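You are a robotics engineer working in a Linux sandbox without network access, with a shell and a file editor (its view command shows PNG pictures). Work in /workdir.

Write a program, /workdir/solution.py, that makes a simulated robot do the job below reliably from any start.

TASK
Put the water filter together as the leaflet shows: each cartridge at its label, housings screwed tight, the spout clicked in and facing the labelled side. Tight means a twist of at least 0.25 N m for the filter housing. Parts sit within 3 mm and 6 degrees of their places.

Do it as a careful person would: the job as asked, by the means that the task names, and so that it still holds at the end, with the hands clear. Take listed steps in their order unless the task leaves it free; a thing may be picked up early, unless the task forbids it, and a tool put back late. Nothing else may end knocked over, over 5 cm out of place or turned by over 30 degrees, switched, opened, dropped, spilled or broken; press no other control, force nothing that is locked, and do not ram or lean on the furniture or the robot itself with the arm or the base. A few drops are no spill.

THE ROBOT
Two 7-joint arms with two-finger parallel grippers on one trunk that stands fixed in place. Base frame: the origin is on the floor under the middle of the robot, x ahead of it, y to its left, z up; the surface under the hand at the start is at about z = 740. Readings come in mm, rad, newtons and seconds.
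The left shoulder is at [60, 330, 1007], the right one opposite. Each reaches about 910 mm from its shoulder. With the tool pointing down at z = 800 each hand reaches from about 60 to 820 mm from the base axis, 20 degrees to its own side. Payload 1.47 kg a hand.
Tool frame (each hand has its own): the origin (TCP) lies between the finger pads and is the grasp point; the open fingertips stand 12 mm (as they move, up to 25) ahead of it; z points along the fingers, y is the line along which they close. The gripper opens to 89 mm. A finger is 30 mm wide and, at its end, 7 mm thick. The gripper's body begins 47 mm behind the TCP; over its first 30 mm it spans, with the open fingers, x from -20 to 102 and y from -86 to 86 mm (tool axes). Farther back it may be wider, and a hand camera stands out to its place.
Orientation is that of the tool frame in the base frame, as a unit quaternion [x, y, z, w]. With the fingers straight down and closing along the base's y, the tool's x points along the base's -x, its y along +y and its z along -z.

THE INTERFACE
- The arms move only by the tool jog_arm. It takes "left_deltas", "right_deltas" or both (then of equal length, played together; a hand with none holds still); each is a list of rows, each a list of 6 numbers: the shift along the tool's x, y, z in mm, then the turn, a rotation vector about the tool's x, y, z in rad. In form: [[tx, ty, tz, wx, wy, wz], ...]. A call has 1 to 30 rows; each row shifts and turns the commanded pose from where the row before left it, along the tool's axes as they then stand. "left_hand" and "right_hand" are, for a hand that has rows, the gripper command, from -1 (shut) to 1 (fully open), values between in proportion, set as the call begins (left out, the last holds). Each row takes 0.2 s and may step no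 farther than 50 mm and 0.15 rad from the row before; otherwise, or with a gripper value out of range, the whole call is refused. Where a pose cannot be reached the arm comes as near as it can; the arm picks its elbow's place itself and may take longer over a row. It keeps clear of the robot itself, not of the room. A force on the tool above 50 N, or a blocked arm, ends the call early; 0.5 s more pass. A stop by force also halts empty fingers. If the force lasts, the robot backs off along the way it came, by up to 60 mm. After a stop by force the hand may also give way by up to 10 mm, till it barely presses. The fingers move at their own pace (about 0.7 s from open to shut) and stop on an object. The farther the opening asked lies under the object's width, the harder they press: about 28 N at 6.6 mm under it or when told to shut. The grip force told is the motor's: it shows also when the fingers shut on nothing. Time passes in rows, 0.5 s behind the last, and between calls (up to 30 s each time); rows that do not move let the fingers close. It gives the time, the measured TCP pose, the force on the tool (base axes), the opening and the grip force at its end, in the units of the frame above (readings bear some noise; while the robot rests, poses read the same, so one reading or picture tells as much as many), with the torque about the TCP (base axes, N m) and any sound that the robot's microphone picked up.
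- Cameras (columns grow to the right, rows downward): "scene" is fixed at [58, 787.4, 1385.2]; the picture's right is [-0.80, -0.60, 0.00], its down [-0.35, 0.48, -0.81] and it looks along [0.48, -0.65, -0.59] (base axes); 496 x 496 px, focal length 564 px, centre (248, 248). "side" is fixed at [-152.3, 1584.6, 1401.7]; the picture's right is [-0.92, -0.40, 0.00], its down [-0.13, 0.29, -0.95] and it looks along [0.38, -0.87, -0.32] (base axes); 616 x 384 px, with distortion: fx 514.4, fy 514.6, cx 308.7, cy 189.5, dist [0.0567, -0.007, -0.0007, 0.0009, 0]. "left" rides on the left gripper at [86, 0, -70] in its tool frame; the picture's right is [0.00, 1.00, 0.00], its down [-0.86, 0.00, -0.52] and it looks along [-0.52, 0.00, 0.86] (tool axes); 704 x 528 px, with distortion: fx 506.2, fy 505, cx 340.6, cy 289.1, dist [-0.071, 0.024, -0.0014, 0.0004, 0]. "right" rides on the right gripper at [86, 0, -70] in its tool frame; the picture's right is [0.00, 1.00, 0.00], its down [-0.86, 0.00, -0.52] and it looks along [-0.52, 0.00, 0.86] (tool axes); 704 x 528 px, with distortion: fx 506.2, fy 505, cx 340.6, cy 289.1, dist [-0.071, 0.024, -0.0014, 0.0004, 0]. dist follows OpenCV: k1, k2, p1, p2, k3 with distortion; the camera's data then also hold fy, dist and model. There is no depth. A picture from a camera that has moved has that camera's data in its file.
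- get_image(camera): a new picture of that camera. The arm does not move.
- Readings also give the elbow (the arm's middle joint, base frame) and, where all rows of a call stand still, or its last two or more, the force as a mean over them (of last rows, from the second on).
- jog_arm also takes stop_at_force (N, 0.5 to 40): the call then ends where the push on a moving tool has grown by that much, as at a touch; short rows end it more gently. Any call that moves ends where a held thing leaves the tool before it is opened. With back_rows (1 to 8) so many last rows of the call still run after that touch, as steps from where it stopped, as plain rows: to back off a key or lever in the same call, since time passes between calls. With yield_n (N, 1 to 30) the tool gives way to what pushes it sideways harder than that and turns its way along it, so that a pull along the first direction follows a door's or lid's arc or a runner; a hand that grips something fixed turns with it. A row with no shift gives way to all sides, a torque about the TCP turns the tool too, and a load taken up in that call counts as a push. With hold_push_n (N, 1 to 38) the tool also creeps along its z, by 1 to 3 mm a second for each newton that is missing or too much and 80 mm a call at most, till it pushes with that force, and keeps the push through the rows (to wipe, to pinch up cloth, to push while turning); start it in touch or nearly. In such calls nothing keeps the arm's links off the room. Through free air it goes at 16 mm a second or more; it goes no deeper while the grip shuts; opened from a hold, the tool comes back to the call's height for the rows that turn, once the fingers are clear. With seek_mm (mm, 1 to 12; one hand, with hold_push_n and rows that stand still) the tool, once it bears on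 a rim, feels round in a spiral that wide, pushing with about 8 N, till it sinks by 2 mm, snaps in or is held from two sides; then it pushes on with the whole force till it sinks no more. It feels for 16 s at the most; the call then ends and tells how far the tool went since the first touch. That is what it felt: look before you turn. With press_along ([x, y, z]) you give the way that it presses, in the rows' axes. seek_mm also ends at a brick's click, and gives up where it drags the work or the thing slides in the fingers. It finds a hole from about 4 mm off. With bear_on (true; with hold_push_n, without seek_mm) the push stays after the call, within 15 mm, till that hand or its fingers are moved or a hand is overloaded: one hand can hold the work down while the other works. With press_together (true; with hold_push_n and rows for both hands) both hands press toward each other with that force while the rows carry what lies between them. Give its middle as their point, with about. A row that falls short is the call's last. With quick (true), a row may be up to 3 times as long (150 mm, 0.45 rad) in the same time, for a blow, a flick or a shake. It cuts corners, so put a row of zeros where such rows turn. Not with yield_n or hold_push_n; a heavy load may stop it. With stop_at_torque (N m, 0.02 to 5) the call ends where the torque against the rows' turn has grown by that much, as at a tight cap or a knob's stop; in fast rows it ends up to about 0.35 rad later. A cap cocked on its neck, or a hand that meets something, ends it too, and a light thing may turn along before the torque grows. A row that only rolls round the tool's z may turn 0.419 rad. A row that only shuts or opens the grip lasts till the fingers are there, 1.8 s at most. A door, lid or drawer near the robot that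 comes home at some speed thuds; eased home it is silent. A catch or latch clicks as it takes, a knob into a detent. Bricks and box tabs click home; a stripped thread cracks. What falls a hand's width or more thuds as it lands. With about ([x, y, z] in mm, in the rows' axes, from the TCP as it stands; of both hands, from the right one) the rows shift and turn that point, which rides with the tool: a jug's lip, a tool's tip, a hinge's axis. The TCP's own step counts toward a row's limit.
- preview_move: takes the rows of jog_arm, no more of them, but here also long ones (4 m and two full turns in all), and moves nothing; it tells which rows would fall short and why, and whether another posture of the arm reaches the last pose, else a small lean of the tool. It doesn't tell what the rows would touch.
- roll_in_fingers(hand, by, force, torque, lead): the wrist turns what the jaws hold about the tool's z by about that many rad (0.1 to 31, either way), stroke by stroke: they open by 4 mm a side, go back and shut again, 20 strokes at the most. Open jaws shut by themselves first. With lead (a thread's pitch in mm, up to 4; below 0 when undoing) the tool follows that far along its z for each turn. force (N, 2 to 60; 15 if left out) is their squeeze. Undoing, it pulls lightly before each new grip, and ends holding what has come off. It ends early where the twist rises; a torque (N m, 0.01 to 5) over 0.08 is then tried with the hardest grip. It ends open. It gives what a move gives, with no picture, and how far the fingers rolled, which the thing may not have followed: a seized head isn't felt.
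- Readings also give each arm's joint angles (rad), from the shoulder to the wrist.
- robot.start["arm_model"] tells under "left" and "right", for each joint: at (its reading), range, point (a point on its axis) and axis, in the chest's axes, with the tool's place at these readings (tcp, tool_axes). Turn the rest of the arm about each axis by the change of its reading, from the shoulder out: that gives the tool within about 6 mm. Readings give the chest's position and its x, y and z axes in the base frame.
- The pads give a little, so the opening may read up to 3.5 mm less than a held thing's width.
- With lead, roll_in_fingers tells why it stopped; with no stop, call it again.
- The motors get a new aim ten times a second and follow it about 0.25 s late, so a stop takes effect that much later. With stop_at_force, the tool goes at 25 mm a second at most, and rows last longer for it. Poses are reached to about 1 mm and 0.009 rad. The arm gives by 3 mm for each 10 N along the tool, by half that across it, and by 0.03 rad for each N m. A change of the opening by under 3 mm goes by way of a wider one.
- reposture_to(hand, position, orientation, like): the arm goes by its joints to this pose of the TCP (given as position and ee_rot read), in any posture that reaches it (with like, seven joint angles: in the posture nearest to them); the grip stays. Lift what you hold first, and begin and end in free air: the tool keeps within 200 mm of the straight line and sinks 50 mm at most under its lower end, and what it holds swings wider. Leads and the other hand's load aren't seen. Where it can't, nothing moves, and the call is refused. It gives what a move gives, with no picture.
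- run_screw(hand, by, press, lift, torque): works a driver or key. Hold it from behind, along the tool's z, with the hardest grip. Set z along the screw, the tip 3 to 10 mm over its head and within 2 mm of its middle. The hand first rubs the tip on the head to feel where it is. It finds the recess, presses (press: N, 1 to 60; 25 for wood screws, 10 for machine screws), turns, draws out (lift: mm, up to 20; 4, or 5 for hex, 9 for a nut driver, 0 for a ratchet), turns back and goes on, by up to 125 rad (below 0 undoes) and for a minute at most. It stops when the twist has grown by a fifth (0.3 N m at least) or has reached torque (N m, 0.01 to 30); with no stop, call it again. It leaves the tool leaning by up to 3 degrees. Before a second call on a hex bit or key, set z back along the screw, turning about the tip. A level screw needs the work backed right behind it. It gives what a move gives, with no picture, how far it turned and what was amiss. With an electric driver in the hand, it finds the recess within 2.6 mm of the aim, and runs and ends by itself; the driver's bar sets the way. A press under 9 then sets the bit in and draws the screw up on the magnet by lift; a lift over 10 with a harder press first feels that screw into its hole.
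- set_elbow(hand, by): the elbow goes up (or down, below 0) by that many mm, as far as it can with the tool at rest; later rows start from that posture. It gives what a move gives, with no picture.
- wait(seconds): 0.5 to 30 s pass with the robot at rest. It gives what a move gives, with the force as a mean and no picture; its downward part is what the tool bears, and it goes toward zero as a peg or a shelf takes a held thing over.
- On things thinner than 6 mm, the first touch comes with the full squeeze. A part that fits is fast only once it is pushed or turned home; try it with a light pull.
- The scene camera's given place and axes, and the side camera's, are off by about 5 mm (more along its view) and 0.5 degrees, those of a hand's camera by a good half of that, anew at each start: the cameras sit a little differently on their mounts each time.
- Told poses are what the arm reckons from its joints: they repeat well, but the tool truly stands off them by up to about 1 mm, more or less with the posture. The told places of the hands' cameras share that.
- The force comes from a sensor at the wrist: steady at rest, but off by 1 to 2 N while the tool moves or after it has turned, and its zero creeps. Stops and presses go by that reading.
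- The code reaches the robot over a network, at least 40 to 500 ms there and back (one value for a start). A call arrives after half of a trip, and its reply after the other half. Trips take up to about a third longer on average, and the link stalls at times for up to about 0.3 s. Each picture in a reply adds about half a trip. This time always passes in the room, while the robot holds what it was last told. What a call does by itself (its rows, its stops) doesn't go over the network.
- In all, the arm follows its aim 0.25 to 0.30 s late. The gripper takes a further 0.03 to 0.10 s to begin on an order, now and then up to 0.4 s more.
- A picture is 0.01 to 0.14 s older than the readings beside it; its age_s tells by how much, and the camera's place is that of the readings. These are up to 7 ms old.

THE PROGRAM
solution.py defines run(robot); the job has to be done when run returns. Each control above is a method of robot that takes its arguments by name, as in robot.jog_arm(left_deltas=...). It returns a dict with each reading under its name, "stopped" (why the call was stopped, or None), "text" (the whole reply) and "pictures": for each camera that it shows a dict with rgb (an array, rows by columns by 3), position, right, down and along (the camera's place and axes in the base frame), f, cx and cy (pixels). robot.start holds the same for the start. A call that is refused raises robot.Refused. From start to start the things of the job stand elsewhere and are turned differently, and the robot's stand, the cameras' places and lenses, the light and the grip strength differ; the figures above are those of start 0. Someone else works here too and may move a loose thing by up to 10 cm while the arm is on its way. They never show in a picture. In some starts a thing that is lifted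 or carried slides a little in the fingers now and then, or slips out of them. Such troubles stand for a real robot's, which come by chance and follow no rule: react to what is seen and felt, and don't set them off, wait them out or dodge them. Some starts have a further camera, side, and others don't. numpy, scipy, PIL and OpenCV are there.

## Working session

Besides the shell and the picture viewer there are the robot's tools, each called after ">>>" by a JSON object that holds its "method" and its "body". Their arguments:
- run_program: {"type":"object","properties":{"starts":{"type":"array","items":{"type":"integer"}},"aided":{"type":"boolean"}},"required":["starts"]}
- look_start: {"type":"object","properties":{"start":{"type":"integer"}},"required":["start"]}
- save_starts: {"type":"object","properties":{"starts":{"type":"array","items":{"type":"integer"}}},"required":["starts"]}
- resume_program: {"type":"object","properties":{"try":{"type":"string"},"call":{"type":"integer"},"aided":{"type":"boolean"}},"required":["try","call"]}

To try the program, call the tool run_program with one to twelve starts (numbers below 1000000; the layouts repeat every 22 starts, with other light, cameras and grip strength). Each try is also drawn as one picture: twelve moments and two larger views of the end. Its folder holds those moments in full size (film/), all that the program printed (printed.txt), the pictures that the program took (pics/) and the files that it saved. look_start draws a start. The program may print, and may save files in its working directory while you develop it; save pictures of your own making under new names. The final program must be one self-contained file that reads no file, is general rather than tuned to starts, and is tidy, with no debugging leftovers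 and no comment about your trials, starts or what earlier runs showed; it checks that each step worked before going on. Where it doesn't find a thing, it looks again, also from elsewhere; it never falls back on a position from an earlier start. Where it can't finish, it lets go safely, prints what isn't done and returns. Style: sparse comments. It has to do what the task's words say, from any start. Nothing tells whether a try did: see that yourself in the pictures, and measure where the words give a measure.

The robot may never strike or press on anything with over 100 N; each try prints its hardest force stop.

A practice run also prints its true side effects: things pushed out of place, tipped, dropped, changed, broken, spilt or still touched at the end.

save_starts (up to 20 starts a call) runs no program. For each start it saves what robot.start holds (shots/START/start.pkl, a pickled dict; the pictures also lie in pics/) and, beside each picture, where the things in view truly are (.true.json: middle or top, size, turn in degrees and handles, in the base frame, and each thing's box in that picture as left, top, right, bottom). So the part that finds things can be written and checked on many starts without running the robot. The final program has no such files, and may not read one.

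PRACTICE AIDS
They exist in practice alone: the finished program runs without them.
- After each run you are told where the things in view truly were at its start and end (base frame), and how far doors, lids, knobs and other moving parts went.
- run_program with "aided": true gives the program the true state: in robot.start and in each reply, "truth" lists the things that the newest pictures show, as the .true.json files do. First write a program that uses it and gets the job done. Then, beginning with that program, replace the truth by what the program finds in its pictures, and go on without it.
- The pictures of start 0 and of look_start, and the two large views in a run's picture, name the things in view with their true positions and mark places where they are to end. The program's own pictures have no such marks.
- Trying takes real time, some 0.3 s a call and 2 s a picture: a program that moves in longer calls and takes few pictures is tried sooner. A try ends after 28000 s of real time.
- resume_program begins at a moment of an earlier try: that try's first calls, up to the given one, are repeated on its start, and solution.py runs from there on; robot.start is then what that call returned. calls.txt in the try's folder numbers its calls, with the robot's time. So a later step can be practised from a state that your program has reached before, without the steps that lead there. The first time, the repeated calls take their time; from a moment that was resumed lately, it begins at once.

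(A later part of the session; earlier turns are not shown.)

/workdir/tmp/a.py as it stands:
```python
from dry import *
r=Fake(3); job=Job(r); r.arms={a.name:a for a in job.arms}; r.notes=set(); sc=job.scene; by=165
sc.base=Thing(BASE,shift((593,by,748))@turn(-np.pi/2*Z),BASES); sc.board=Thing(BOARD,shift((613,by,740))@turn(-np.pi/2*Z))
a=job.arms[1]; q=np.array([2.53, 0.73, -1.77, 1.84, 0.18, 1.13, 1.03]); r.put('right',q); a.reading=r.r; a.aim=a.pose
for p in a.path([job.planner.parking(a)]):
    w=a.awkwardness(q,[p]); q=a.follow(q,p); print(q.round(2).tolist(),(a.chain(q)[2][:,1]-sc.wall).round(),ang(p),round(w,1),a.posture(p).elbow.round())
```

```bash
cd /workdir; cat src/h_job.py
```

```text
# ---------------------------------------------------------------- the job

VIEWPOINTS = (((400, 70, 10), (600, 40, 20), (620, 270, 90), (560, 400, 40), (400, 250, 90)),
              ((470, 0, 60), (560, 120, 170), (600, 420, 130), (420, 420, 30), (340, 150, 30)),
              ((360, 30, 20), (620, 170, 30), (560, 330, 180), (450, 380, 250), (450, 100, 200)))
PITCH, THREAD_DEPTH, TIGHT = 3, 9, 0.4
NUDGES = np.vstack([0 * X, 0 * X, 1.6 * ring(4), 3 * ring(6)])


@dataclass(eq=False)
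class Step:
    kind: Kind
    x: float
    height: float = None  # of its part's foot, once that is seen in place
    begun: bool = False

    def __str__(self):
        return self.kind.name + (f" at place {BOSSES.index(self.x) + 1}" if self.x in BOSSES else "")


class Job:
    def __init__(self, robot):
        self.robot, self.scene = robot, Scene()
        self.arms = [Arm(robot, name, self.scene) for name in HANDS]
        self.planner = Planner(self.scene, self.arms)
        self.further_viewpoints = cycle(VIEWPOINTS[1:])
        self.steps = [Step(kind, x) for kinds in ([SEALS] * 3, (SEDIMENT, CARBON, MINERAL), [BUNGS] * 3, [HOUSINGS] * 3)
                      for kind, x in zip(kinds, BOSSES)] + [Step(SPOUTS, SOCKET)]
        self.todo = list(self.steps)
        self.labels = self.carrying = None

    def seat(self, step):
        return self.scene.base.pose @ shift((step.x, 0, step.kind.seat)) @ turn(-np.pi / 2 * Z)

    def record(self, step, height):
        """Notes at what height the part of this step is on the base, if it is there."""
        scene, step.height = self.scene, height
        scene.base.shape, scene.placed, scene.spout = BASE, [], None
        for done in self.steps:
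            if done.height is not None:
                pose = shift((done.height - done.kind.seat) * Z) @ self.seat(done)
                scene.placed.append(Thing(done.kind.shape, pose, done.kind))
                if done.kind is SPOUTS:
                    scene.spout = scene.placed[-1]
                else:
                    scene.base.shape = scene.base.shape.joined(done.kind.shape, done.x, done.height)

    # ---- getting about

    def travel(self, arm, goal, opening):
        """Brings the hand over goal; an empty one opens on the way."""
        self.planner.make_way(arm)
        route = self.planner.route(arm, arm.aim, goal, opening, self.carrying.load if self.carrying else ())
        arm.move(route[0], step=15)
        self.check_grip()
        arm.cruise(*route[1:], opening=None if self.carrying else opening, then=[goal])
        self.check_grip()

    def descend(self, arm, goal):
        arm.move(at_height(goal, max(arm.aim[2, 3], goal[2, 3])), step=15)
        if arm.feel(goal) and arm.feel(goal):
            raise Setback(f"something is in the way of the {arm.name} hand")

    def rise(self, arm):
        arm.move(*[arm.within_reach(at_height(arm.aim, z)) for z in np.linspace(arm.aim[2, 3], HIGH, 9)[1:]], step=20)

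    # ---- looking

    def look_for_base(self):
        left = self.arms[0]
        views = [arm.look() for arm in self.arms]
        left.unwind()
        for x, y, yaw in (400, 200, 15), (480, 260, 25), (360, 330, 30), (440, 140, 10):
            if self.scene.find_base(views):
                return self.arms[1].unwind()
            left.cruise(tool_pose((x, y, HIGH), yaw * DEG, -5 * DEG))
            views = [left.look()]
        raise Setback("the filter base is not to be seen")

    def look_around(self, viewpoints):
        views = []
        for arm, other in self.arms, self.arms[::-1]:
            other.cruise(self.planner.parking(other))
            fresh = []
            for x, aside, yaw in viewpoints:
                at = np.array([x, max(self.scene.board.foot[1] + aside * arm.side, self.scene.wall + 220), HIGH])
                poses = [arm.within_reach(tool_pose(at, (yaw + more) * DEG * arm.side, -12 * DEG))
                         for more in range(0, 120, 10)]
                arm.cruise(min(poses, key=lambda pose: max(abs(arm.posture(pose).roll), 2.55)), opening=OPEN)
                fresh.append(arm.look())
            views += arm.calibrate(fresh)
        return views

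    def recheck(self, views):
        """Takes up again the steps whose cartridge or bung has been knocked off."""
        covered = [step.x for step in self.steps if step.kind is HOUSINGS and step.height is not None]
        for step in self.steps[3:9]:
            if step.height is not None and step.x not in covered:
                self.record(step, None)
                part = Thing(step.kind.shape, self.seat(step), step.kind)
                if self.scene.refit(part, views, [part.play(2, 1)]) is not False:
                    self.record(step, step.kind.seat)
        self.todo = [step for step in self.steps if step in self.todo or step.height is None]

    def survey(self, thorough):
        """Finds the base and the parts that are still needed, from further places while some are missing."""
        scene, views = self.scene, []
        if scene.base is None:
            self.look_for_base()
        for spout in scene.parts(SPOUTS):
            spout.examined = False
        for viewpoints in VIEWPOINTS[0], next(self.further_viewpoints):
            views += self.look_around(viewpoints)
            scene.base.pose = at_height(scene.base.pose, *scene.floor([scene.base.foot]))
            if not scene.refit(scene.base, views, scene.base.plays(5, 1)) and not scene.find_base(views):
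                continue
            scene.loose = [thing for thing in scene.loose if scene.refit(thing, views, thing.plays(3, 1)) is not False]
            self.recheck(views)
            missing = 0
            for kind in BUNGS, HOUSINGS, MINERAL, CARBON, SEALS, SEDIMENT, SPOUTS:
                count = sum(step.kind is kind and step.height is None for step in self.todo) - len(scene.parts(kind))
                found = scene.find(kind, views, count, thorough)
                scene.loose += found
                missing += count - len(found)
            self.labels = self.labels or scene.read_labels(views)
            if self.labels and not missing:
                break
        if not self.labels:
            raise Setback("the labels are not to be seen")
        for step, kind in zip(self.steps[3:6], self.labels):
            step.kind = kind

    def view_of(self, point, bearing):
        arm, pose = self.planner.viewpoint(point, bearing)
        self.travel(arm, pose, OPEN)
        return arm.look()

    def in_place(self, step, arm=None, screwed=False):
        """Tells by sight whether the part of this step is in place; a seal that hangs askew is loose again."""
        scene, kind = self.scene, step.kind
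        depth = THREAD_DEPTH * (kind is HOUSINGS)
        highest = -depth / 2 if screwed else 3.5 + depth / 2
        elsewhere = [thing for thing in scene.loose if norm(thing.foot - self.seat(step)[:3, 3]) > 25]
        for bearing in ([None] if arm else []) + [np.pi, 0]:
            self.record(step, kind.seat)
            view = arm.look() if bearing is None else self.view_of(apply(self.seat(step), kind.middle * Z), bearing)
            self.record(step, None)
            self.sight_base(step, view, Thing(kind.shape, self.seat(step)))
            seat = self.seat(step)
            part = Thing(kind.shape, shift(-depth / 2 * Z) @ seat, kind)
            seen = scene.refit(part, [view], [freedom((1, 1, 2 + depth / 3))], proof=0.85 if kind is SEALS else None)
            *aside, above = part.foot - seat[:3, 3]
            if seen and norm(aside) < 3.5 and -4 - depth < above < highest:
                self.record(step, kind.seat - depth * (above < -depth / 2))
                scene.loose = elsewhere
                return True
            for way in ring(8) if kind is SEALS else ():
                part.pose = seat @ shift(10 * Z) @ turn(16 * DEG * way)
                if scene.refit(part, [view], [freedom((2, 2, 2), (6, 6, 0))], proof=0.85) and part.axis[2] < 0.99:
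                    scene.loose = elsewhere + [replace(part, examined=True)]
                    return False
        return False

    def sight_base(self, step, view, part):
        base = self.scene.base
        if self.scene.refit(base, [view], base.plays(2.5, 1), self.seat(step)[:3, 3], [part]) is False:
            raise Setback("the base is no longer where it was seen")

    def sight_part(self, part, view):
        """Updates where a loose part and its neighbours are, and tells whether the part is in sight."""
        scene = self.scene
        seen = scene.refit(part, [view], part.plays(3, 1))
        near = [thing for thing in scene.loose if 0 < norm(thing.middle - part.middle) < NEAR
                and view.exposure(thing, scene.others(thing)) > 0.7]
        gone = [thing for thing in near if not scene.refit(thing, [view], thing.plays(3, 1), proof=0.3)]
        scene.lose(gone + [part] * (seen is False))
        return seen

    def sight_load(self, view):
        """Updates how the carried part sits in the fingers, where it may have slid down or swung."""
        plan = self.carrying
        part, kind, closing = replace(plan.part, pose=view.tool @ plan.held), plan.part.kind, view.tool[:3, 1]
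        shape, swing = (SpoutBody(), 2) if plan.hold in SPOUTS.holds else (part.shape, 6)
        level = turn((heading(closing) - np.pi / 2) * Z)
        pads = apply(view.tool, (fingertip(plan.hold.width) - plan.hold.bite / 2) * Z)
        fits = [(*fit(shape, part.pose, [view], freedom((1, 0.5, 1.5), kind.sway, level), part.middle), 0)]
        for deepest, widest in (15, 3), (30, 8):
            for drop, pitch in product(np.arange(0, plan.hold.bite + deepest, 8), range(-widest, widest + 1)):
                slid = turn(pitch * swing * DEG * closing, pads) @ shift(-drop * Z) @ part.pose
                pose, share = fit(shape, slid, [view], freedom((2, 0.5, 4), (kind.sway[0], swing / 2, 0), level), pads)
                doubt = (0.7 + 20 / kind.middle) * norm(pose[:3, 2] - part.axis) + 0.006 * norm(pose[:3, 3] - part.foot)
                fits.append((pose, share, min(0.04 + doubt, 0.2)))
            pose, share, _ = max(fits, key=lambda entry: entry[1] - entry[2])
            if share > kind.proof + 0.1:
                break
        if share > kind.proof:
            part.pose, plan.held = pose, inv(view.tool) @ pose
        return part

    def examine(self, part):
        """Looks at a part from several sides; of a lying bung or housing that also tells which end is its top."""
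        views = [self.view_of(part.middle, part.yaw + bearing * DEG) for bearing in (90, 180, 270)]
        self.scene.refit(part, views, part.plays(3, 3))
        if part.kind in (BUNGS, HOUSINGS) and not part.upright:
            shape, others = BUNG if part.kind is BUNGS else HOUSING_CLOSE_UP, self.scene.others(part)
            part.pose = max(part, part.flipped(), key=lambda way: sum(
                fit(shape, way.pose, [view], way.play(3, 1), way.middle, others)[1] for view in views)).pose
        if not self.scene.refit(part, views, part.plays(3, 1)):
            self.scene.lose([part])
        part.examined = True

    # ---- handling

    def check_grip(self):
        plan = self.carrying
        if plan and plan.arm.opening < plan.hold.asked + 1.5:
            self.carrying = None
            raise Setback(f"the {plan.part.kind.name} has slipped out of the fingers")

    def pick(self, plan):
        arm, part, opening = plan.arm, plan.part, plan.hold.opening
        part.pose = plan.take @ plan.held
        hover = shift((part.skin[:, 2].max() + 15 - apply(plan.take, jaw_points(opening))[:, 2].min()) * Z)
        self.travel(arm, plan.take, opening)
        self.sight_part(part, arm.look())
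        self.descend(arm, hover @ part.pose @ inv(plan.held))
        if not self.sight_part(part, arm.look()):
            raise Setback(f"the {part.kind.name} is hidden")
        take = part.pose @ inv(plan.held)
        arm.settle(hover @ take)
        self.planner.misses.append(take)
        arm.feel(take, 4, 4)
        if norm((arm.pose - take)[:3, 3]) > 4:
            raise Setback(f"the fingers met something by the {part.kind.name}")
        arm.grip(plan.hold.asked)
        if abs(arm.opening - plan.hold.width) > 2.7:
            arm.grip(opening)
            raise Setback(f"the {part.kind.name} is not properly in the fingers")
        self.planner.misses.pop()
        if plan.hold in BUNGS.holds and arm.opening > plan.hold.width + 1.2:
            arm.grip(opening)
            part.pose, part.examined = part.flipped().pose, True
            raise Setback("the bung stands with its wider end, the plug, up")
        self.carrying = replace(plan, held=inv(arm.pose) @ part.pose)
        self.carrying.held[1, 3] = plan.held[1, 3]
        self.scene.loose.remove(part)

    def aligned(self, goal):
        """The tool pose, turned as little as may be, that has the carried part at goal."""
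        arm, held = self.carrying.arm, self.carrying.held
        if self.carrying.hold in SPOUTS.holds:
            return goal @ inv(held)
        now = arm.aim @ held
        return shift(goal[:3, 3] - now[:3, 3]) @ turn(np.cross(now[:3, 2], goal[:3, 2]), now[:3, 3]) @ arm.aim

    def release(self):
        plan, self.carrying = self.carrying, None
        arm, part = plan.arm, plan.part
        part.pose = arm.pose @ plan.held
        arm.grip(plan.hold.opening - 4)
        if plan.hold in SPOUTS.side_holds:
            arm.move(arm.aim @ shift(-45 * Z), step=12)
        clear = part.skin[:, 2].max() + 25 - apply(arm.aim, jaw_points(plan.hold.opening))[:, 2].min()
        arm.move(arm.within_reach(shift(clear * Z) @ arm.aim), step=12)

    def set_down(self, goal):
        plan = self.carrying
        self.travel(plan.arm, goal @ inv(plan.held), plan.hold.opening)
        self.sight_load(plan.arm.look())
        self.descend(plan.arm, shift(25 * Z) @ self.aligned(goal))
        self.sight_load(plan.arm.look())
        plan.arm.move(at_height(self.aligned(goal), plan.arm.aim[2, 3]))
        plan.arm.feel(shift(-12 * Z) @ self.aligned(goal), 4, 2)
        self.release()
        self.scene.loose.append(plan.part)

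    def relocate(self, plan):
        part = plan.part
        goal = shift(-part.kind.drop * Z) @ plan.give @ plan.held
        self.pick(plan)
        if part.kind is SPOUTS and replace(part, pose=goal).upright:
            self.insert(self.steps[-1])
            self.release()
            return self.scene.loose.append(Thing(SPOUT, shift(goal[:3, 3]) @ turn(part.yaw * Z), SPOUTS))
        self.set_down(goal)
        part.pose = shift((part.foot - goal[:3, 3]) * (1, 1, 0)) @ goal
        if not self.scene.refit(part, [plan.arm.look()], part.plays(3, 1)):
            self.sight_part(part, self.view_of(part.middle, 0))

    def push(self, plan):
        arm = plan.arm
        self.travel(arm, plan.take, 0)
        self.descend(arm, shift(4 * Z) @ plan.take)
        if arm.feel(plan.take, 3, 1):
            arm.move(shift(1.5 * Z) @ arm.aim)
        arm.feel(at_height(plan.give, arm.aim[2, 3]), 6, 3)
        arm.move(shift(4 * unit((plan.take - plan.give)[:3, 3])) @ arm.aim)
        self.rise(arm)
        self.scene.loose.remove(plan.part)
        self.survey(thorough=True)

    def insert(self, step):
        """Lowers the carried part onto its seat; a spout that is only being stood up stops short of the click."""
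        plan, kind = self.carrying, step.kind
        arm = plan.arm

        def sight():
            view = arm.look()
            part = self.sight_load(view)
            if part.axis[2] < 0.95 and kind is not SEALS:
                raise Setback(f"the {kind.name} has swung in the fingers")
            self.sight_base(step, view, part)

        def gap():
            return (arm.pose @ plan.held - self.seat(step))[2, 3]

        self.travel(arm, plan.give, plan.hold.opening)
        sight()
        self.descend(arm, shift(kind.entry * Z) @ self.aligned(self.seat(step)))
        for attempt, nudge in enumerate(NUDGES):
            sight()
            goal = shift(nudge) @ self.aligned(self.seat(step)) @ shift(kind.bias * X)
            arm.settle(at_height(goal, arm.aim[2, 3]), plan.held[:3, 3])
            if kind is SEALS:
                return arm.wriggle(gap() - kind.drop, self.seat(step)[:3, 3])
            arm.feel(at_height(arm.aim, goal[2, 3] + (5 if plan.aside else -12)), 4 if kind is SPOUTS else 6, 2.5)
            snapped = "snap" in arm.reading["text"]
            self.check_grip()
            if abs(gap()) > 3.5:
                sight()
            if (snapped or gap() < kind.slack) and (kind is not SPOUTS or plan.aside or self.click(8 + attempt)):
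                return
            arm.move(shift(12 * Z) @ arm.aim, step=6)
        raise Setback(f"the {step} does not go in")

    def click(self, force):
        """Pushes the spout home, and tells whether it is then fast."""
        arm = self.carrying.arm
        arm.feel(shift(-15 * Z) @ arm.aim, force, 1.5)
        return self.withstands_pull()

    def withstands_pull(self):
        arm = self.carrying.arm
        start = arm.aim
        fast = arm.feel(shift(10 * Z) @ start, 6, 1)
        self.check_grip()
        arm.feel(start, 4, 1.5)
        return fast

    def at_seat(self, step):
        """The loose parts of this step's kind that lie on or by its seat."""
        seat = self.seat(step)[:2, 3]
        return [part for part in self.scene.parts(step.kind) if cdist(part.skin[:, :2], [seat]).min() < 35]

    def bring(self, step):
        """Puts a part in, first standing it up, handing it over or clearing the way as needed."""
        planner = self.planner
        for _ in range(10):
            seat = self.seat(step)
            parts = self.at_seat(step) or self.scene.parts(step.kind)
            plan = parts and (planner.advance(parts, seat) or planner.clearing(parts, seat)
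                              or next(filter(None, map(planner.shove, parts)), None))
            if not plan:
                break
            if plan.part.doubtful or not (plan.hold or plan.part.examined):
                self.examine(plan.part)
            elif not plan.hold:
                self.push(plan)
            elif plan.aside:
                self.relocate(plan)
            else:
                in_socket = step.kind is SPOUTS and self.at_seat(step)
                self.pick(plan)
                step.begun = True
                if not (in_socket and self.withstands_pull()):
                    self.insert(step)
                return plan.arm
        raise Setback(f"no {step.kind.name} is in " + ("reach" if parts else "sight"))

    def tighten(self, step):
        cap = apply(self.seat(step), 144 * Z)
        options = [(cost + norm(arm.aim[:3, 3] - cap) / 200, pose, arm) for arm in self.arms
                   for cost, pose in self.planner.rated(arm, spun(tool_pose(cap, 0), cap), 74)]
        if not options:
            raise Setback(f"no hand gets over the {step}")
        _, pose, arm = min(options, key=lambda option: option[0])
        self.travel(arm, pose, 74)
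        self.sight_base(step, arm.look(), Thing(SEAL, self.seat(step)))
        self.descend(arm, shift(apply(self.seat(step), 144 * Z) - cap) @ pose)
        tight = arm.screw(31, TIGHT, PITCH) or arm.screw(15, TIGHT, PITCH)
        arm.grip(74)
        arm.move(shift(55 * Z) @ arm.aim, step=15)
        arm.unwind()
        if not tight:
            raise Setback(f"the {step} does not get tight")
        return arm

    def perform(self, step):
        kind = step.kind
        may_be_in = kind is not SPOUTS and (step.begun or self.at_seat(step))
        if step.height is None and not (may_be_in and self.in_place(step)):
            arm = self.bring(step)
            self.release()
            if not self.in_place(step, arm):
                raise Setback(f"the {step} is not seen in place")
        if kind is HOUSINGS and not self.in_place(step, self.tighten(step), screwed=True):
            raise Setback(f"the {step} is not screwed down")

    def free_hands(self):
        """Puts a carried part back where it was taken from, and lifts both hands."""
        if self.carrying:
            try:
                self.set_down(self.carrying.part.pose)
            except (Setback, self.robot.Refused):
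                if self.carrying:
                    self.carrying.arm.feel(at_height(self.carrying.arm.aim, TABLE))
                    self.release()
        for arm in self.arms:
            arm.grip(min(OPEN, arm.opening + 12))
            self.rise(arm)

    def work(self):
        failures, surveyed = 0, False
        while self.todo and failures < 7:
            try:
                if not surveyed:
                    if failures:
                        self.free_hands()
                    self.survey(thorough=failures > 0)
                    surveyed = True
                self.perform(self.todo[0])
                self.todo.pop(0)
                failures = 0
            except (Setback, self.robot.Refused) as trouble:
                print(f"{self.todo[0]}: {trouble}")
                failures, surveyed = failures + 1, False


def run(robot):
    job = Job(robot)
    job.work()
    try:
        job.free_hands()
    except (Setback, robot.Refused) as trouble:
        print(trouble)
    print("Not done: " + ", ".join(map(str, job.todo)) if job.todo else "The filter is assembled.")
```

```bash
cd /workdir; cat src/g_plan.py; ./py tmp/a.py; ls runs; ls runs/033*
```

```text
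# ---------------------------------------------------------------- planning

HIGH, NEAR, CARRYING_STEP = 1090, 220, 20
LEANS = np.array([0, 4, -4, 8, -8, 12, -12, 16, -16]) * DEG
SIDE_LEANS = np.arange(-22, 51, 6) * DEG


@dataclass
class Plan:
    cost: float
    arm: Arm
    part: Thing
    hold: Hold  # None if the part is only pushed
    held: np.ndarray  # the part's pose in the tool frame
    take: np.ndarray  # the tool's poses where it grips and where it lets go
    give: np.ndarray = None
    aside: bool = False  # whether it ends on a free spot rather than at a seat

    @property
    def load(self):
        return apply(self.held, self.part.shape.skin)

    def suits(self, rest):
        """Whether the hand stays steep enough, and off the floor, when it lets the part rest in that way."""
        tool = rest @ inv(self.held)
        return tool[2, 2] < -0.42 and apply(tool, hand_points(self.hold.opening))[:, 2].min() > 0


def ranked(plans):
    return sorted((plan for plan in plans if plan.cost < np.inf), key=lambda plan: plan.cost)


def spun(pose, about):
    return [turn(yaw * DEG * Z, about) @ pose for yaw in range(0, 360, 15)]


class Planner:
    def __init__(self, scene, arms):
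        self.scene, self.arms = scene, arms
        self.misses = []  # tool poses at which a grip has failed

    def parking(self, arm):
        return tool_pose((340, max(450 * arm.side, self.scene.wall + 190), HIGH), 55 * DEG * arm.side, -14 * DEG)

    def parked(self, arm):
        """Where the other hand waits while this arm works."""
        return self.parking(self.arms[arm is self.arms[0]])[:3, 3]

    def lifted(self, pose, opening, load=(), part=None, margin=35):
        """The pose, raised until the hand and its load pass over everything but part.

        A load that slips must fall clear of the fingers, or they would bowl it over.
        """
        hand, load = apply(pose, hand_points(opening)), apply(pose, np.reshape(load, (-1, 3)))
        points = np.vstack([hand, load])
        rises = [0, (self.scene.ceiling(points, margin, part) + 36 - points[:, 2]).max()]
        if len(load):
            rises.append(TABLE + BOARD.slab[2] + np.ptp(load[:, 2]) + 10 - hand[:, 2].min())
        return shift(max(rises) * Z) @ pose

    def detour(self, arm, start, goal, load, part):
        """Poses that carry a load slowly, low and around things."""
        def toll(points):
            reach, apart = (norm((points - place)[:, :2], axis=1) for place in (arm.shoulder, self.parked(arm)))
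            return ((abs(reach - 490) - 160).clip(0) + (300 - apart).clip(0)) / 5

        ends = [apply(pose, load.mean(0)) for pose in (start, goal)]
        line = self.scene.lane(ends, np.ptp(apply(start, load)[:, :2], axis=0).max() / 2, part, toll)
        run = np.r_[0, np.cumsum(length(np.diff(line, axis=0)))]
        poses = arm.sweep(start, goal, CARRYING_STEP, run[-1])
        shares = np.linspace(0, 1, len(poses) + 1)[1:]
        offsets = np.transpose([np.interp(shares * run[-1], run, axis) for axis in line.T])
        poses_along = [shift(offset - apply(pose, load.mean(0))) @ pose for offset, pose in zip(offsets, poses)]
        low = min(start[2, 3], goal[2, 3])
        poses_along = [at_height(pose, low) for pose in poses_along]
        return poses_along if all(abs(arm.posture(pose).roll) < ROLL_LIMIT + 0.1 for pose in poses_along) else poses

    def route(self, arm, start, goal, opening, load=(), part=None):
        """Waypoints that lead up from start, across, and end over goal."""
        hand = opening, load, part
        start, goal = self.lifted(start, *hand), self.lifted(goal, *hand)
        across, margin = (self.detour(arm, start, goal, load, part), 35) if len(load) else (arm.sweep(start, goal), 120)
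        heights = [self.lifted(pose, *hand, margin)[2, 3] for pose in across[:-1]]
        heights = [min(max(heights[:i + 2]), max(heights[max(i - 1, 0):])) for i in range(len(heights))]
        across = [arm.within_reach(at_height(pose, height)) for pose, height in zip(across, heights)]
        return [arm.within_reach(self.lifted(pose, *hand)) for pose in (start, *across, goal)]

    def make_way(self, arm):
        """Parks the other arm."""
        for other in self.arms:
            if other is not arm and norm(other.pose - self.parking(other)) > 10:
                other.cruise(*self.route(other, other.aim, self.parking(other), OPEN))

    def effort(self, arm, pose):
        other = self.parked(arm)[:2]
        apart = min(norm(apply(pose, back * Z)[:2] - other) for back in (0, -250))
        return arm.strain(pose) if apart > 250 else np.inf

    def rated(self, arm, poses, opening, part=None, held=None, count=3):
        """The few easiest of these tool poses, each after its cost."""
        costs = np.array([self.effort(arm, pose) + 2 * (1 + pose[2, 2]) ** 2 for pose in poses])
        for i in np.flatnonzero(costs < np.inf):
            costs[i] += self.scene.crowding(arm, poses[i], opening, part)
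        rated = []
        for i in np.argsort(costs):
            if costs[i] < np.inf and len(rated) < count:
                load = apply(inv(poses[i]) @ part.pose if held is None else held, part.shape.skin) if part else ()
                cost = costs[i] + self.effort(arm, self.lifted(poses[i], opening, load, part))
                rated += [(cost, poses[i])] if cost < np.inf else []
        return sorted(rated, key=lambda entry: entry[0])

    def workable(self, plan):
        self.make_way(plan.arm)
        there = self.route(plan.arm, plan.arm.aim, plan.take, plan.hold.opening)
        onward = self.route(plan.arm, plan.take, plan.give, plan.hold.opening, plan.load, plan.part)
        return plan.arm.can_follow([*there, plan.take, *onward, plan.give])

    def takes(self, part, hold, lean, facings):
        """Tool poses for this hold at which the fingers close square to the part's axis, and about level."""
        point = apply(part.pose, hold.point)
        on_base = (abs(apply(inv(self.scene.base.pose), point)) < BASE.slab)[:2].all()
        ground = self.scene.floor([point])[0] + 33 * on_base
        for yaw in part.yaw + np.multiply(facings, DEG):
            _, across, up = apply(turn(-yaw * Z), part.axis)
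            bank = -np.arctan2(across if up > 0 else -across, abs(up) + 1e-6)
            if abs(bank) < 15 * DEG:
                take = turn(apply(turn(yaw * Z), bank * X), point) @ tool_pose(point, yaw, lean)
                take = take @ shift((hold.bite - fingertip(hold.width)) * Z)
                yield shift(max(0, ground + 0.5 - apply(take, jaw_points(hold.width))[:, 2].min()) * Z) @ take

    def grasps(self, part):
        """Ways to take a part, the cheapest first."""
        kind, plans = part.kind, []
        spouts = [spout for spout in self.scene.parts(SPOUTS) if spout.upright and spout is not part]
        if any(spout.distance(part.skin).min() < 3 for spout in spouts):
            return []
        if not part.upright:
            ways = [part, part.flipped()] if part.shape is CARTRIDGE else [part]
            ways = [replace(part, pose=pose) for pose in spun(part.pose, part.foot)[::3]] if part.spins else ways
            styles = [(way, hold, lean if facing else -lean, (facing, facing + 15, facing - 15))
                      for way, hold, facing, lean in product(ways, kind.side_holds, (0, 180), SIDE_LEANS)]
        elif kind is SPOUTS:
            styles = product([part], kind.holds, LEANS, ([0], [180]))
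        elif part.spins:
            styles = product([part], kind.holds, LEANS, [range(0, 360, 15)])
        else:
            styles = product([part], kind.holds, 2 * LEANS, (range(-90, 90, 10), range(90, 270, 10)))
        for (way, hold, lean, facings), arm in product(styles, self.arms):
            takes = list(self.takes(way, hold, lean, facings))
            for cost, take in self.rated(arm, takes, hold.opening, part, count=2):
                if part.upright:
                    cost += 5 * abs(lean) + 3 * (facings == [180]) + 2 * kind.holds.index(hold)
                cost += 8 * sum(norm((take - miss) * (1, 1, 1, 0.03)) < 0.4 for miss in self.misses)
                plans.append(Plan(cost, arm, part, hold, inv(take) @ way.pose, take))
        return ranked(plans)

    def deliveries(self, grasps, goal):
        """Plans that bring a part to goal with these grasps, the cheapest first."""
        plans = []
        for plan in grasps:
            part = plan.part
            if plans and part.upright and plans[0].cost <= plan.cost:
                break
            give = shift(part.kind.drop * Z) @ goal @ inv(plan.held)
            gives = spun(give, goal[:3, 3]) if replace(part, pose=goal).spins else [give]
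            plans = ranked(plans + [replace(plan, cost=plan.cost + cost, give=give)
                                    for cost, give in self.rated(plan.arm, gives, plan.hold.opening, part, plan.held)])
        return plans

    def resting_places(self, part, rest, seat, away_from=()):
        """Spot by spot, the poses at which the part may be left resting in that way."""
        if part.kind is SPOUTS and rest is SPOUTS.rests[0]:
            yield [seat @ turn(yaw * DEG * Z) for yaw in range(0, 181, 15)]
            return
        arms = [arm for arm in self.arms if seat is None or norm((seat[:3, 3] - arm.shoulder)[:2]) < 660]
        for spot in self.scene.free_spots(part):
            if (all(norm((spot - point)[:2]) > NEAR for point in away_from)
                    and any(300 < norm((spot - arm.shoulder)[:2]) < 630 for arm in arms)):
                poses = spun(shift(spot) @ rest, spot)[::24 if replace(part, pose=rest).spins else 2]
                yield [pose for pose in poses if self.scene.has_room(part, pose)]

    def prospect(self, part, pose, seat):
        """The cost of the next move toward its seat, were the part to rest at pose."""
        with part.supposed_at(pose):
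            plans = [plan for plan in self.grasps(part) if part.upright or any(map(plan.suits, part.rests[:-1]))]
            if seat is not None and (part.upright or part.kind is SPOUTS):
                goals = [seat] if part.upright else next(self.resting_places(part, part.rests[0], seat))[::3]
                plans = ranked(plan for goal in goals for plan in self.deliveries(plans, goal))
        return plans[0].cost if plans else np.inf

    def relocation(self, part, seat=None, away_from=()):
        """A plan to leave a part where it can go on from: more nearly upright, or else turned."""
        for rest in part.rests:
            grasps, offers = [plan for plan in self.grasps(part) if plan.suits(rest)], []
            for goals in self.resting_places(part, rest, seat, away_from) if grasps else ():
                for goal in goals:
                    plans = self.deliveries(grasps, goal)
                    onward = self.prospect(part, goal, seat) if plans else np.inf
                    if onward < np.inf:
                        offers.append([replace(plan, cost=plan.cost + onward, aside=True) for plan in plans[:8]])
                if len(offers) >= 3 * len(goals) > 0:
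                    break
            for plan in ranked(sum(offers, []))[:30]:
                if part.upright or self.workable(plan):
                    return plan
        return None

    def advance(self, parts, seat):
        """A plan that brings one of these parts to its seat, or else stands it up or hands it over."""
        direct = ranked(plan for part in parts if part.upright for plan in self.deliveries(self.grasps(part), seat))
        detours = (self.relocation(part, seat) for part in sorted(parts, key=lambda part: part.upright)
                   if part.kind.side_holds)
        return direct[0] if direct else next(filter(None, detours), None)

    def clearing(self, parts, seat):
        """A plan that sets aside a neighbour which keeps these parts from their seat."""
        scene, everything = self.scene, self.scene.loose
        points = [seat[:3, 3]] + [part.middle for part in parts]
        gaps = {thing: min(norm((thing.middle - point)[:2]) for point in points)
                for thing in everything if thing.kind not in (SEALS, SPOUTS) and thing not in parts}
        neighbours = sorted((thing for thing in gaps if gaps[thing] < NEAR), key=gaps.get)
        for i, thing in enumerate(neighbours):
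            scene.loose = [other for other in everything if other not in neighbours[:i + 1]]
            helps = self.advance(parts, seat)
            scene.loose = everything
            plan = helps and self.relocation(thing, away_from=points)
            if plan:
                return plan
        return None

    def pushers(self, part, way):
        """Tool poses that have the shut fingers just behind a part, the lowest first."""
        jaws, heights = jaw_points(0), part.skin[:, 2]
        lowest = max(heights.min(), self.scene.floor(part.skin).max()) + 2
        for height in np.unique(np.linspace(lowest, max(lowest, heights.max() - 6), 4)):
            poses = []
            for yaw, lean in product(range(0, 360, 30), (0, 20, -20, 35, -35)):
                pose = tool_pose(part.middle, part.yaw + yaw * DEG, lean * DEG) @ shift(-fingertip(0) * Z)
                pose = shift((height - apply(pose, jaws)[:, 2].min()) * Z) @ pose
                while part.distance(apply(pose, jaws)).min() < 4:
                    pose = shift(-2 * way) @ pose
                poses.append(pose)
            yield poses

    def shove(self, part):
        """A plan to push a part that cannot be taken where it lies to a place with more room."""
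        scene, skin, offers = self.scene, part.skin, []
        tightest = min(scene.room(skin, part).min(), 6) - 4
        ways = apply(turn(part.yaw * Z), ring(8 if part.upright or part.kind is BUNGS else 4))
        for way, far in product(ways, (40, 80)):
            rooms = [scene.room(skin + t * way, part) for t in range(10, far + 1, 10)]
            before = scene.floor([part.middle])
            with part.supposed_at(shift(far * way) @ part.pose):
                level = scene.floor([part.middle + 10 * way]) == before
                if level and np.min(rooms) > tightest and scene.on_table(part):
                    cost = min([plan.cost for plan in self.grasps(part)] + [30]) + 40 * scene.brink(part.skin).max()
                    offers.append((cost - rooms[-1].clip(0, 80).mean() / 4, way, far))
        for cost, way, far in sorted(offers, key=lambda offer: offer[0]):
            for poses, arm in product(self.pushers(part, way), self.arms):
                for _, start in self.rated(arm, poses, 0, part, count=6):
                    if all(self.can_push(arm, start, part, shift(t * way)) for t in range(20, far + 1, 20)):
                        end = shift((far + 5) * way) @ start
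                        return Plan(cost, arm, part, None, inv(start) @ part.pose, start, end)
        return None

    def can_push(self, arm, start, part, move):
        with part.supposed_at(move @ part.pose):
            return self.effort(arm, move @ start) + self.scene.crowding(arm, move @ start, 0, part) < np.inf

    def viewpoint(self, point, bearing):
        """An arm and a pose from which its camera sees a point, from as near to that bearing as can be."""
        offsets = 0, 25, -25, 50, -50, 90, -90
        for off, distance, lean, arm in product(offsets, (230, 300, 370), (10, 0, -12), self.arms):
            pose = tool_pose(point, bearing + np.pi + off * DEG, lean * DEG) @ shift(-apply(MOUNT, distance * Z))
            easy = self.effort(arm, pose) + self.scene.crowding(arm, pose, OPEN) < 4
            if easy and self.lifted(pose, OPEN)[2, 3] < pose[2, 3] + 1:
                return arm, pose
        raise Setback("no arm gets a view of that place")


[2.56, 0.71, -1.79, 1.86, 0.17, 1.13, 0.98] [242. 204. 285.] 168/-35 5.9 [  79. -285. 1301.]
[2.64, 0.65, -1.86, 1.92, 0.14, 1.12, 0.85] [223. 185. 263.] 174/-33 6.6 [  73. -302. 1303.]
[2.73, 0.6, -1.95, 1.96, 0.12, 1.12, 0.71] [204. 166. 242.] 181/-30 7.5 [  66. -318. 1304.]
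[2.83, 0.56, -2.04, 2.01, 0.11, 1.12, 0.57] [187. 149. 222.] 188/-27 8.4 [  59. -332. 1305.]
[2.92, 0.55, -2.15, 2.05, 0.11, 1.13, 0.41] [172. 134. 205.] 196/-23 9.5 [  50. -346. 1304.]
[3.0, 0.54, -2.25, 2.08, 0.12, 1.14, 0.25] [158. 122. 190.] 203/-20 10.5 [  42. -358. 1303.]
[3.07, 0.54, -2.35, 2.12, 0.14, 1.16, 0.08] [147. 112. 176.] 211/-17 11.5 [  32. -369. 1301.]
[3.13, 0.55, -2.44, 2.14, 0.15, 1.18, -0.09] [136. 103. 163.] 219/-14 12.4 [  22. -377. 1298.]
[3.18, 0.55, -2.52, 2.17, 0.16, 1.21, -0.26] [126.  95. 151.] 227/-11 13.2 [  12. -384. 1296.]
[3.22, 0.56, -2.61, 2.19, 0.18, 1.23, -0.43] [117.  88. 140.] 234/-9 14.1 [   1. -389. 1293.]
[3.26, 0.57, -2.69, 2.2, 0.18, 1.27, -0.6] [109.  81. 129.] 242/-8 14.9 [  -9. -392. 1290.]
[3.3, 0.57, -2.76, 2.21, 0.19, 1.3, -0.76] [101.  76. 119.] 250/-7 18.6 [ -19. -392. 1287.]
[3.33, 0.58, -2.84, 2.22, 0.19, 1.33, -0.93] [ 94.  71. 108.] 257/-6 28.5 [ -28. -390. 1285.]
[3.35, 0.58, -2.91, 2.23, 0.19, 1.37, -1.1] [87. 66. 99.] 265/-6 37.3 [ -36. -386. 1283.]
[3.38, 0.58, -2.98, 2.23, 0.19, 1.41, -1.26] [81. 62. 89.] 272/-7 45.1 [ -42. -380. 1282.]
[3.4, 0.58, -3.05, 2.22, 0.18, 1.45, -1.42] [75. 59. 80.] 280/-8 51.8 [ -47. -373. 1282.]
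[3.42, 0.57, -3.12, 2.22, 0.17, 1.49, -1.59] [69. 56. 72.] 287/-9 57.7 [ -49. -364. 1282.]
[3.44, 0.56, -3.19, 2.21, 0.16, 1.53, -1.75] [64. 54. 64.] 295/-11 62.8 [ -49. -355. 1283.]
[3.46, 0.55, -3.26, 2.19, 0.15, 1.58, -1.91] [60. 51. 56.] 302/-13 67.1 [ -47. -347. 1284.]
[3.47, 0.55, -3.29, 2.19, 0.15, 1.6, -1.98] [58. 51. 53.] 305/-14 68.6 [ -45. -343. 1285.]
003_start0
004_start14
005_start2
006_start2
007_start1
007_start13
007_start19
007_start20
007_start21
007_start6
008_start7
009_start1
009_start20
009_start21
010_start13
010_start19
010_start21
011_start20
011_start7
012_start20
012_start5
012_start7
013_start20
013_start3
013_start5
014_start2
014_start3
014_start8
015_start0
015_start14
015_start2
016_start0
017_start2
018_start0
019_start24
019_start28
019_start35
019_start36
019_start41
019_start43
020_start44
020_start45
020_start47
020_start48
020_start49
020_start51
020_start52
020_start53
020_start54
020_start55
020_start56
020_start59
021_start2
022_start60
022_start61
022_start62
022_start64
022_start69
022_start70
022_start75
022_start77
023_start66
023_start67
023_start68
023_start71
023_start73
023_start76
023_start78
023_start79
024_start64
025_start66
026_start64
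027_start68
028_start71
029_start80
029_start81
029_start82
029_start83
029_start84
029_start85
029_start86
029_start87
030_start78
031_start41
031_start64
031_start80
031_start83
031_start85
031_start86
031_start88
031_start91
032_start100
032_start101
032_start109
032_start41
032_start64
032_start86
032_start91
032_start96
033_start110
033_start111
033_start112
033_start113
033_start114
033_start115
033_start116
033_start117
034_start111
034_start113
034_start116
035_start113
035_start116
036_start113
runs/033_start110:
calls.txt
film
film.png
pics
printed.txt
solution.py

runs/033_start111:
calls.txt
film
film.png
pics
printed.txt
solution.py

runs/033_start112:
calls.txt
film
film.png
pics
printed.txt
solution.py

runs/033_start113:
calls.txt
film
film.png
pics
printed.txt
solution.py

runs/033_start114:
calls.txt
film
film.png
pics
printed.txt
solution.py

runs/033_start115:
calls.txt
film
film.png
pics
printed.txt
solution.py

runs/033_start116:
calls.txt
film
film.png
pics
printed.txt
solution.py

runs/033_start117:
calls.txt
film
film.png
pics
printed.txt
solution.py
```

```bash
cd /workdir; cat runs/033_start113/printed.txt; wc -l runs/033_start113/calls.txt; cut -c1-170 runs/033_start113/calls.txt | tail -90; ls runs/036_start113 runs/035_start113; cat runs/036_start113/printed.txt | cut -c1-250 | head -30; cat runs/035_start113/printed.txt | cut -c1-250 | head -30
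```

```text
seal at place 1: the seal at place 1 is not seen in place
carbon cartridge at place 2: the left arm did not get where it was sent (stopped in row 6 (left hand): the held thing left the tool; the commanded pose is now the measured one)
bung at place 3: the left arm did not get where it was sent (stopped in row 15 (left hand): the held thing left the tool; the commanded pose is now the measured one)
bung at place 3: it found no way there; nothing moved
bung at place 3: it found no way there; nothing moved
bung at place 3: it found no way there; nothing moved
bung at place 3: it found no way there; nothing moved
bung at place 3: it found no way there; nothing moved
bung at place 3: it found no way there; nothing moved
Not done: bung at place 3, housing at place 1, housing at place 2, housing at place 3, spout
491 runs/033_start113/calls.txt
402 772.0 s jog_arm
403 774.7 s jog_arm
404 776.1 s jog_arm
405 776.2 s get_image
406 778.5 s jog_arm
407 778.6 s get_image
408 780.5 s jog_arm
409 781.9 s jog_arm
410 782.0 s get_image
411 783.5 s reposture_to
412 785.3 s jog_arm
413 786.4 s jog_arm
414 786.4 s get_image
415 788.5 s jog_arm
416 789.5 s jog_arm
417 789.6 s get_image
418 810.7 s preview_move
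419 812.3 s reposture_to
420 814.1 s jog_arm
421 815.0 s jog_arm
422 815.8 s jog_arm
423 819.6 s jog_arm
424 819.8 s get_image
425 821.5 s jog_arm
426 824.9 s jog_arm
427 825.0 s get_image
428 826.0 s jog_arm
429 829.6 s jog_arm
430 829.7 s get_image
431 837.2 s reposture_to
432 838.4 s reposture_to
433 845.0 s jog_arm
434 845.9 s jog_arm
435 846.3 s preview_move
436 847.2 s jog_arm
437 849.9 s jog_arm
438 851.7 s jog_arm
439 853.7 s jog_arm
440 853.8 s get_image
441 854.8 s jog_arm
442 856.6 s jog_arm
443 856.7 s get_image
444 857.7 s jog_arm
445 858.5 s jog_arm
446 861.3 s jog_arm
447 862.3 s jog_arm
448 864.2 s jog_arm
449 866.3 s jog_arm
450 868.4 s jog_arm
451 870.3 s jog_arm
452 872.2 s jog_arm
453 873.6 s jog_arm
454 873.7 s get_image
455 875.2 s jog_arm
456 877.0 s jog_arm
457 877.1 s get_image
458 878.5 s jog_arm
459 882.0 s jog_arm
460 883.0 s jog_arm
461 884.9 s jog_arm
462 885.0 s get_image
463 889.3 s reposture_to
464 890.5 s reposture_to
465 891.6 s reposture_to
466 892.8 s reposture_to
467 894.0 s reposture_to
468 894.9 s jog_arm
469 897.1 s jog_arm
470 898.1 s jog_arm
471 903.5 s jog_arm
472 904.9 s jog_arm
473 907.1 s jog_arm
474 908.2 s jog_arm
475 910.4 s jog_arm
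476 911.8 s jog_arm
477 914.0 s jog_arm
478 915.0 s jog_arm
479 917.3 s jog_arm
480 918.6 s jog_arm
481 920.9 s jog_arm
482 921.9 s jog_arm
483 924.1 s jog_arm
484 925.4 s jog_arm
485 927.6 s jog_arm
486 928.4 s jog_arm
487 930.7 s jog_arm
488 932.1 s jog_arm
489 934.3 s jog_arm
490 935.1 s jog_arm
491 937.3 s jog_arm
runs/035_start113:
calls.txt
film
film.png
log.txt
pics
printed.txt
recs.pkl
solution.py

runs/036_start113:
calls.txt
film
film.png
log.txt
printed.txt
recs.pkl
solution.py
now [2.3, 0.92, -1.24, 2.18, 0.43, 0.56, 1.16] [315.0, 274.0, 387.0] [-65.9, -115.2, 1170.0] [372.1  84.6 824.4] 165/-36
[[-3.05, 3.05], [-2.02, 2.06], [-3.05, 3.05], [-0.05, 3.16], [-3.05, 3.05], [-1.66, 3.11], [-3.05, 3.05]]
risen [2.53, 0.73, -1.77, 1.84, 0.18, 1.13, 1.03] [250.0, 212.0, 293.0] [-65.0, -180.1, 1231.9] [ 371.2   84.9 1091.2] 166/-36
refused [2.44, 1.0, -1.87, 1.82, 0.5, 1.22, 0.81] it found no way there; nothing moved
it found no way there; nothing moved
elbow 30 [2.58, 0.55, -1.71, 1.84, -0.04, 1.12, 1.19] [221.0, 181.0, 258.0] [-37.1, -209.0, 1261.1] [ 370.8   85.4 1090.6] 166/-36
elbow 30 [2.65, 0.29, -1.63, 1.83, -0.34, 1.16, 1.4] [185.0, 140.0, 212.0] [12.9, -245.0, 1288.1] [ 371.1   85.2 1090.9] 166/-36
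elbow -30 [2.59, 0.53, -1.71, 1.84, -0.06, 1.12, 1.2] [219.0, 178.0, 255.0] [-33.9, -211.2, 1263.0] [ 371.7   84.2 1091. ] 165/-36
t 907 cpu 1 calls 8 wall 185
seal at place 1: the seal is not properly in the fingers
seal at place 1: the seal is not properly in the fingers
seal at place 1: the seal is not properly in the fingers
Not done: seal at place 1, seal at place 2, seal at place 3, sediment cartridge at place 1, carbon cartridge at place 2, mineral cartridge at place 3, bung at place 1, bung at place 2, bung at place 3, housing at place 1, housing at place 2, housing 
t 291 cpu 87 calls 157 wall 93
```

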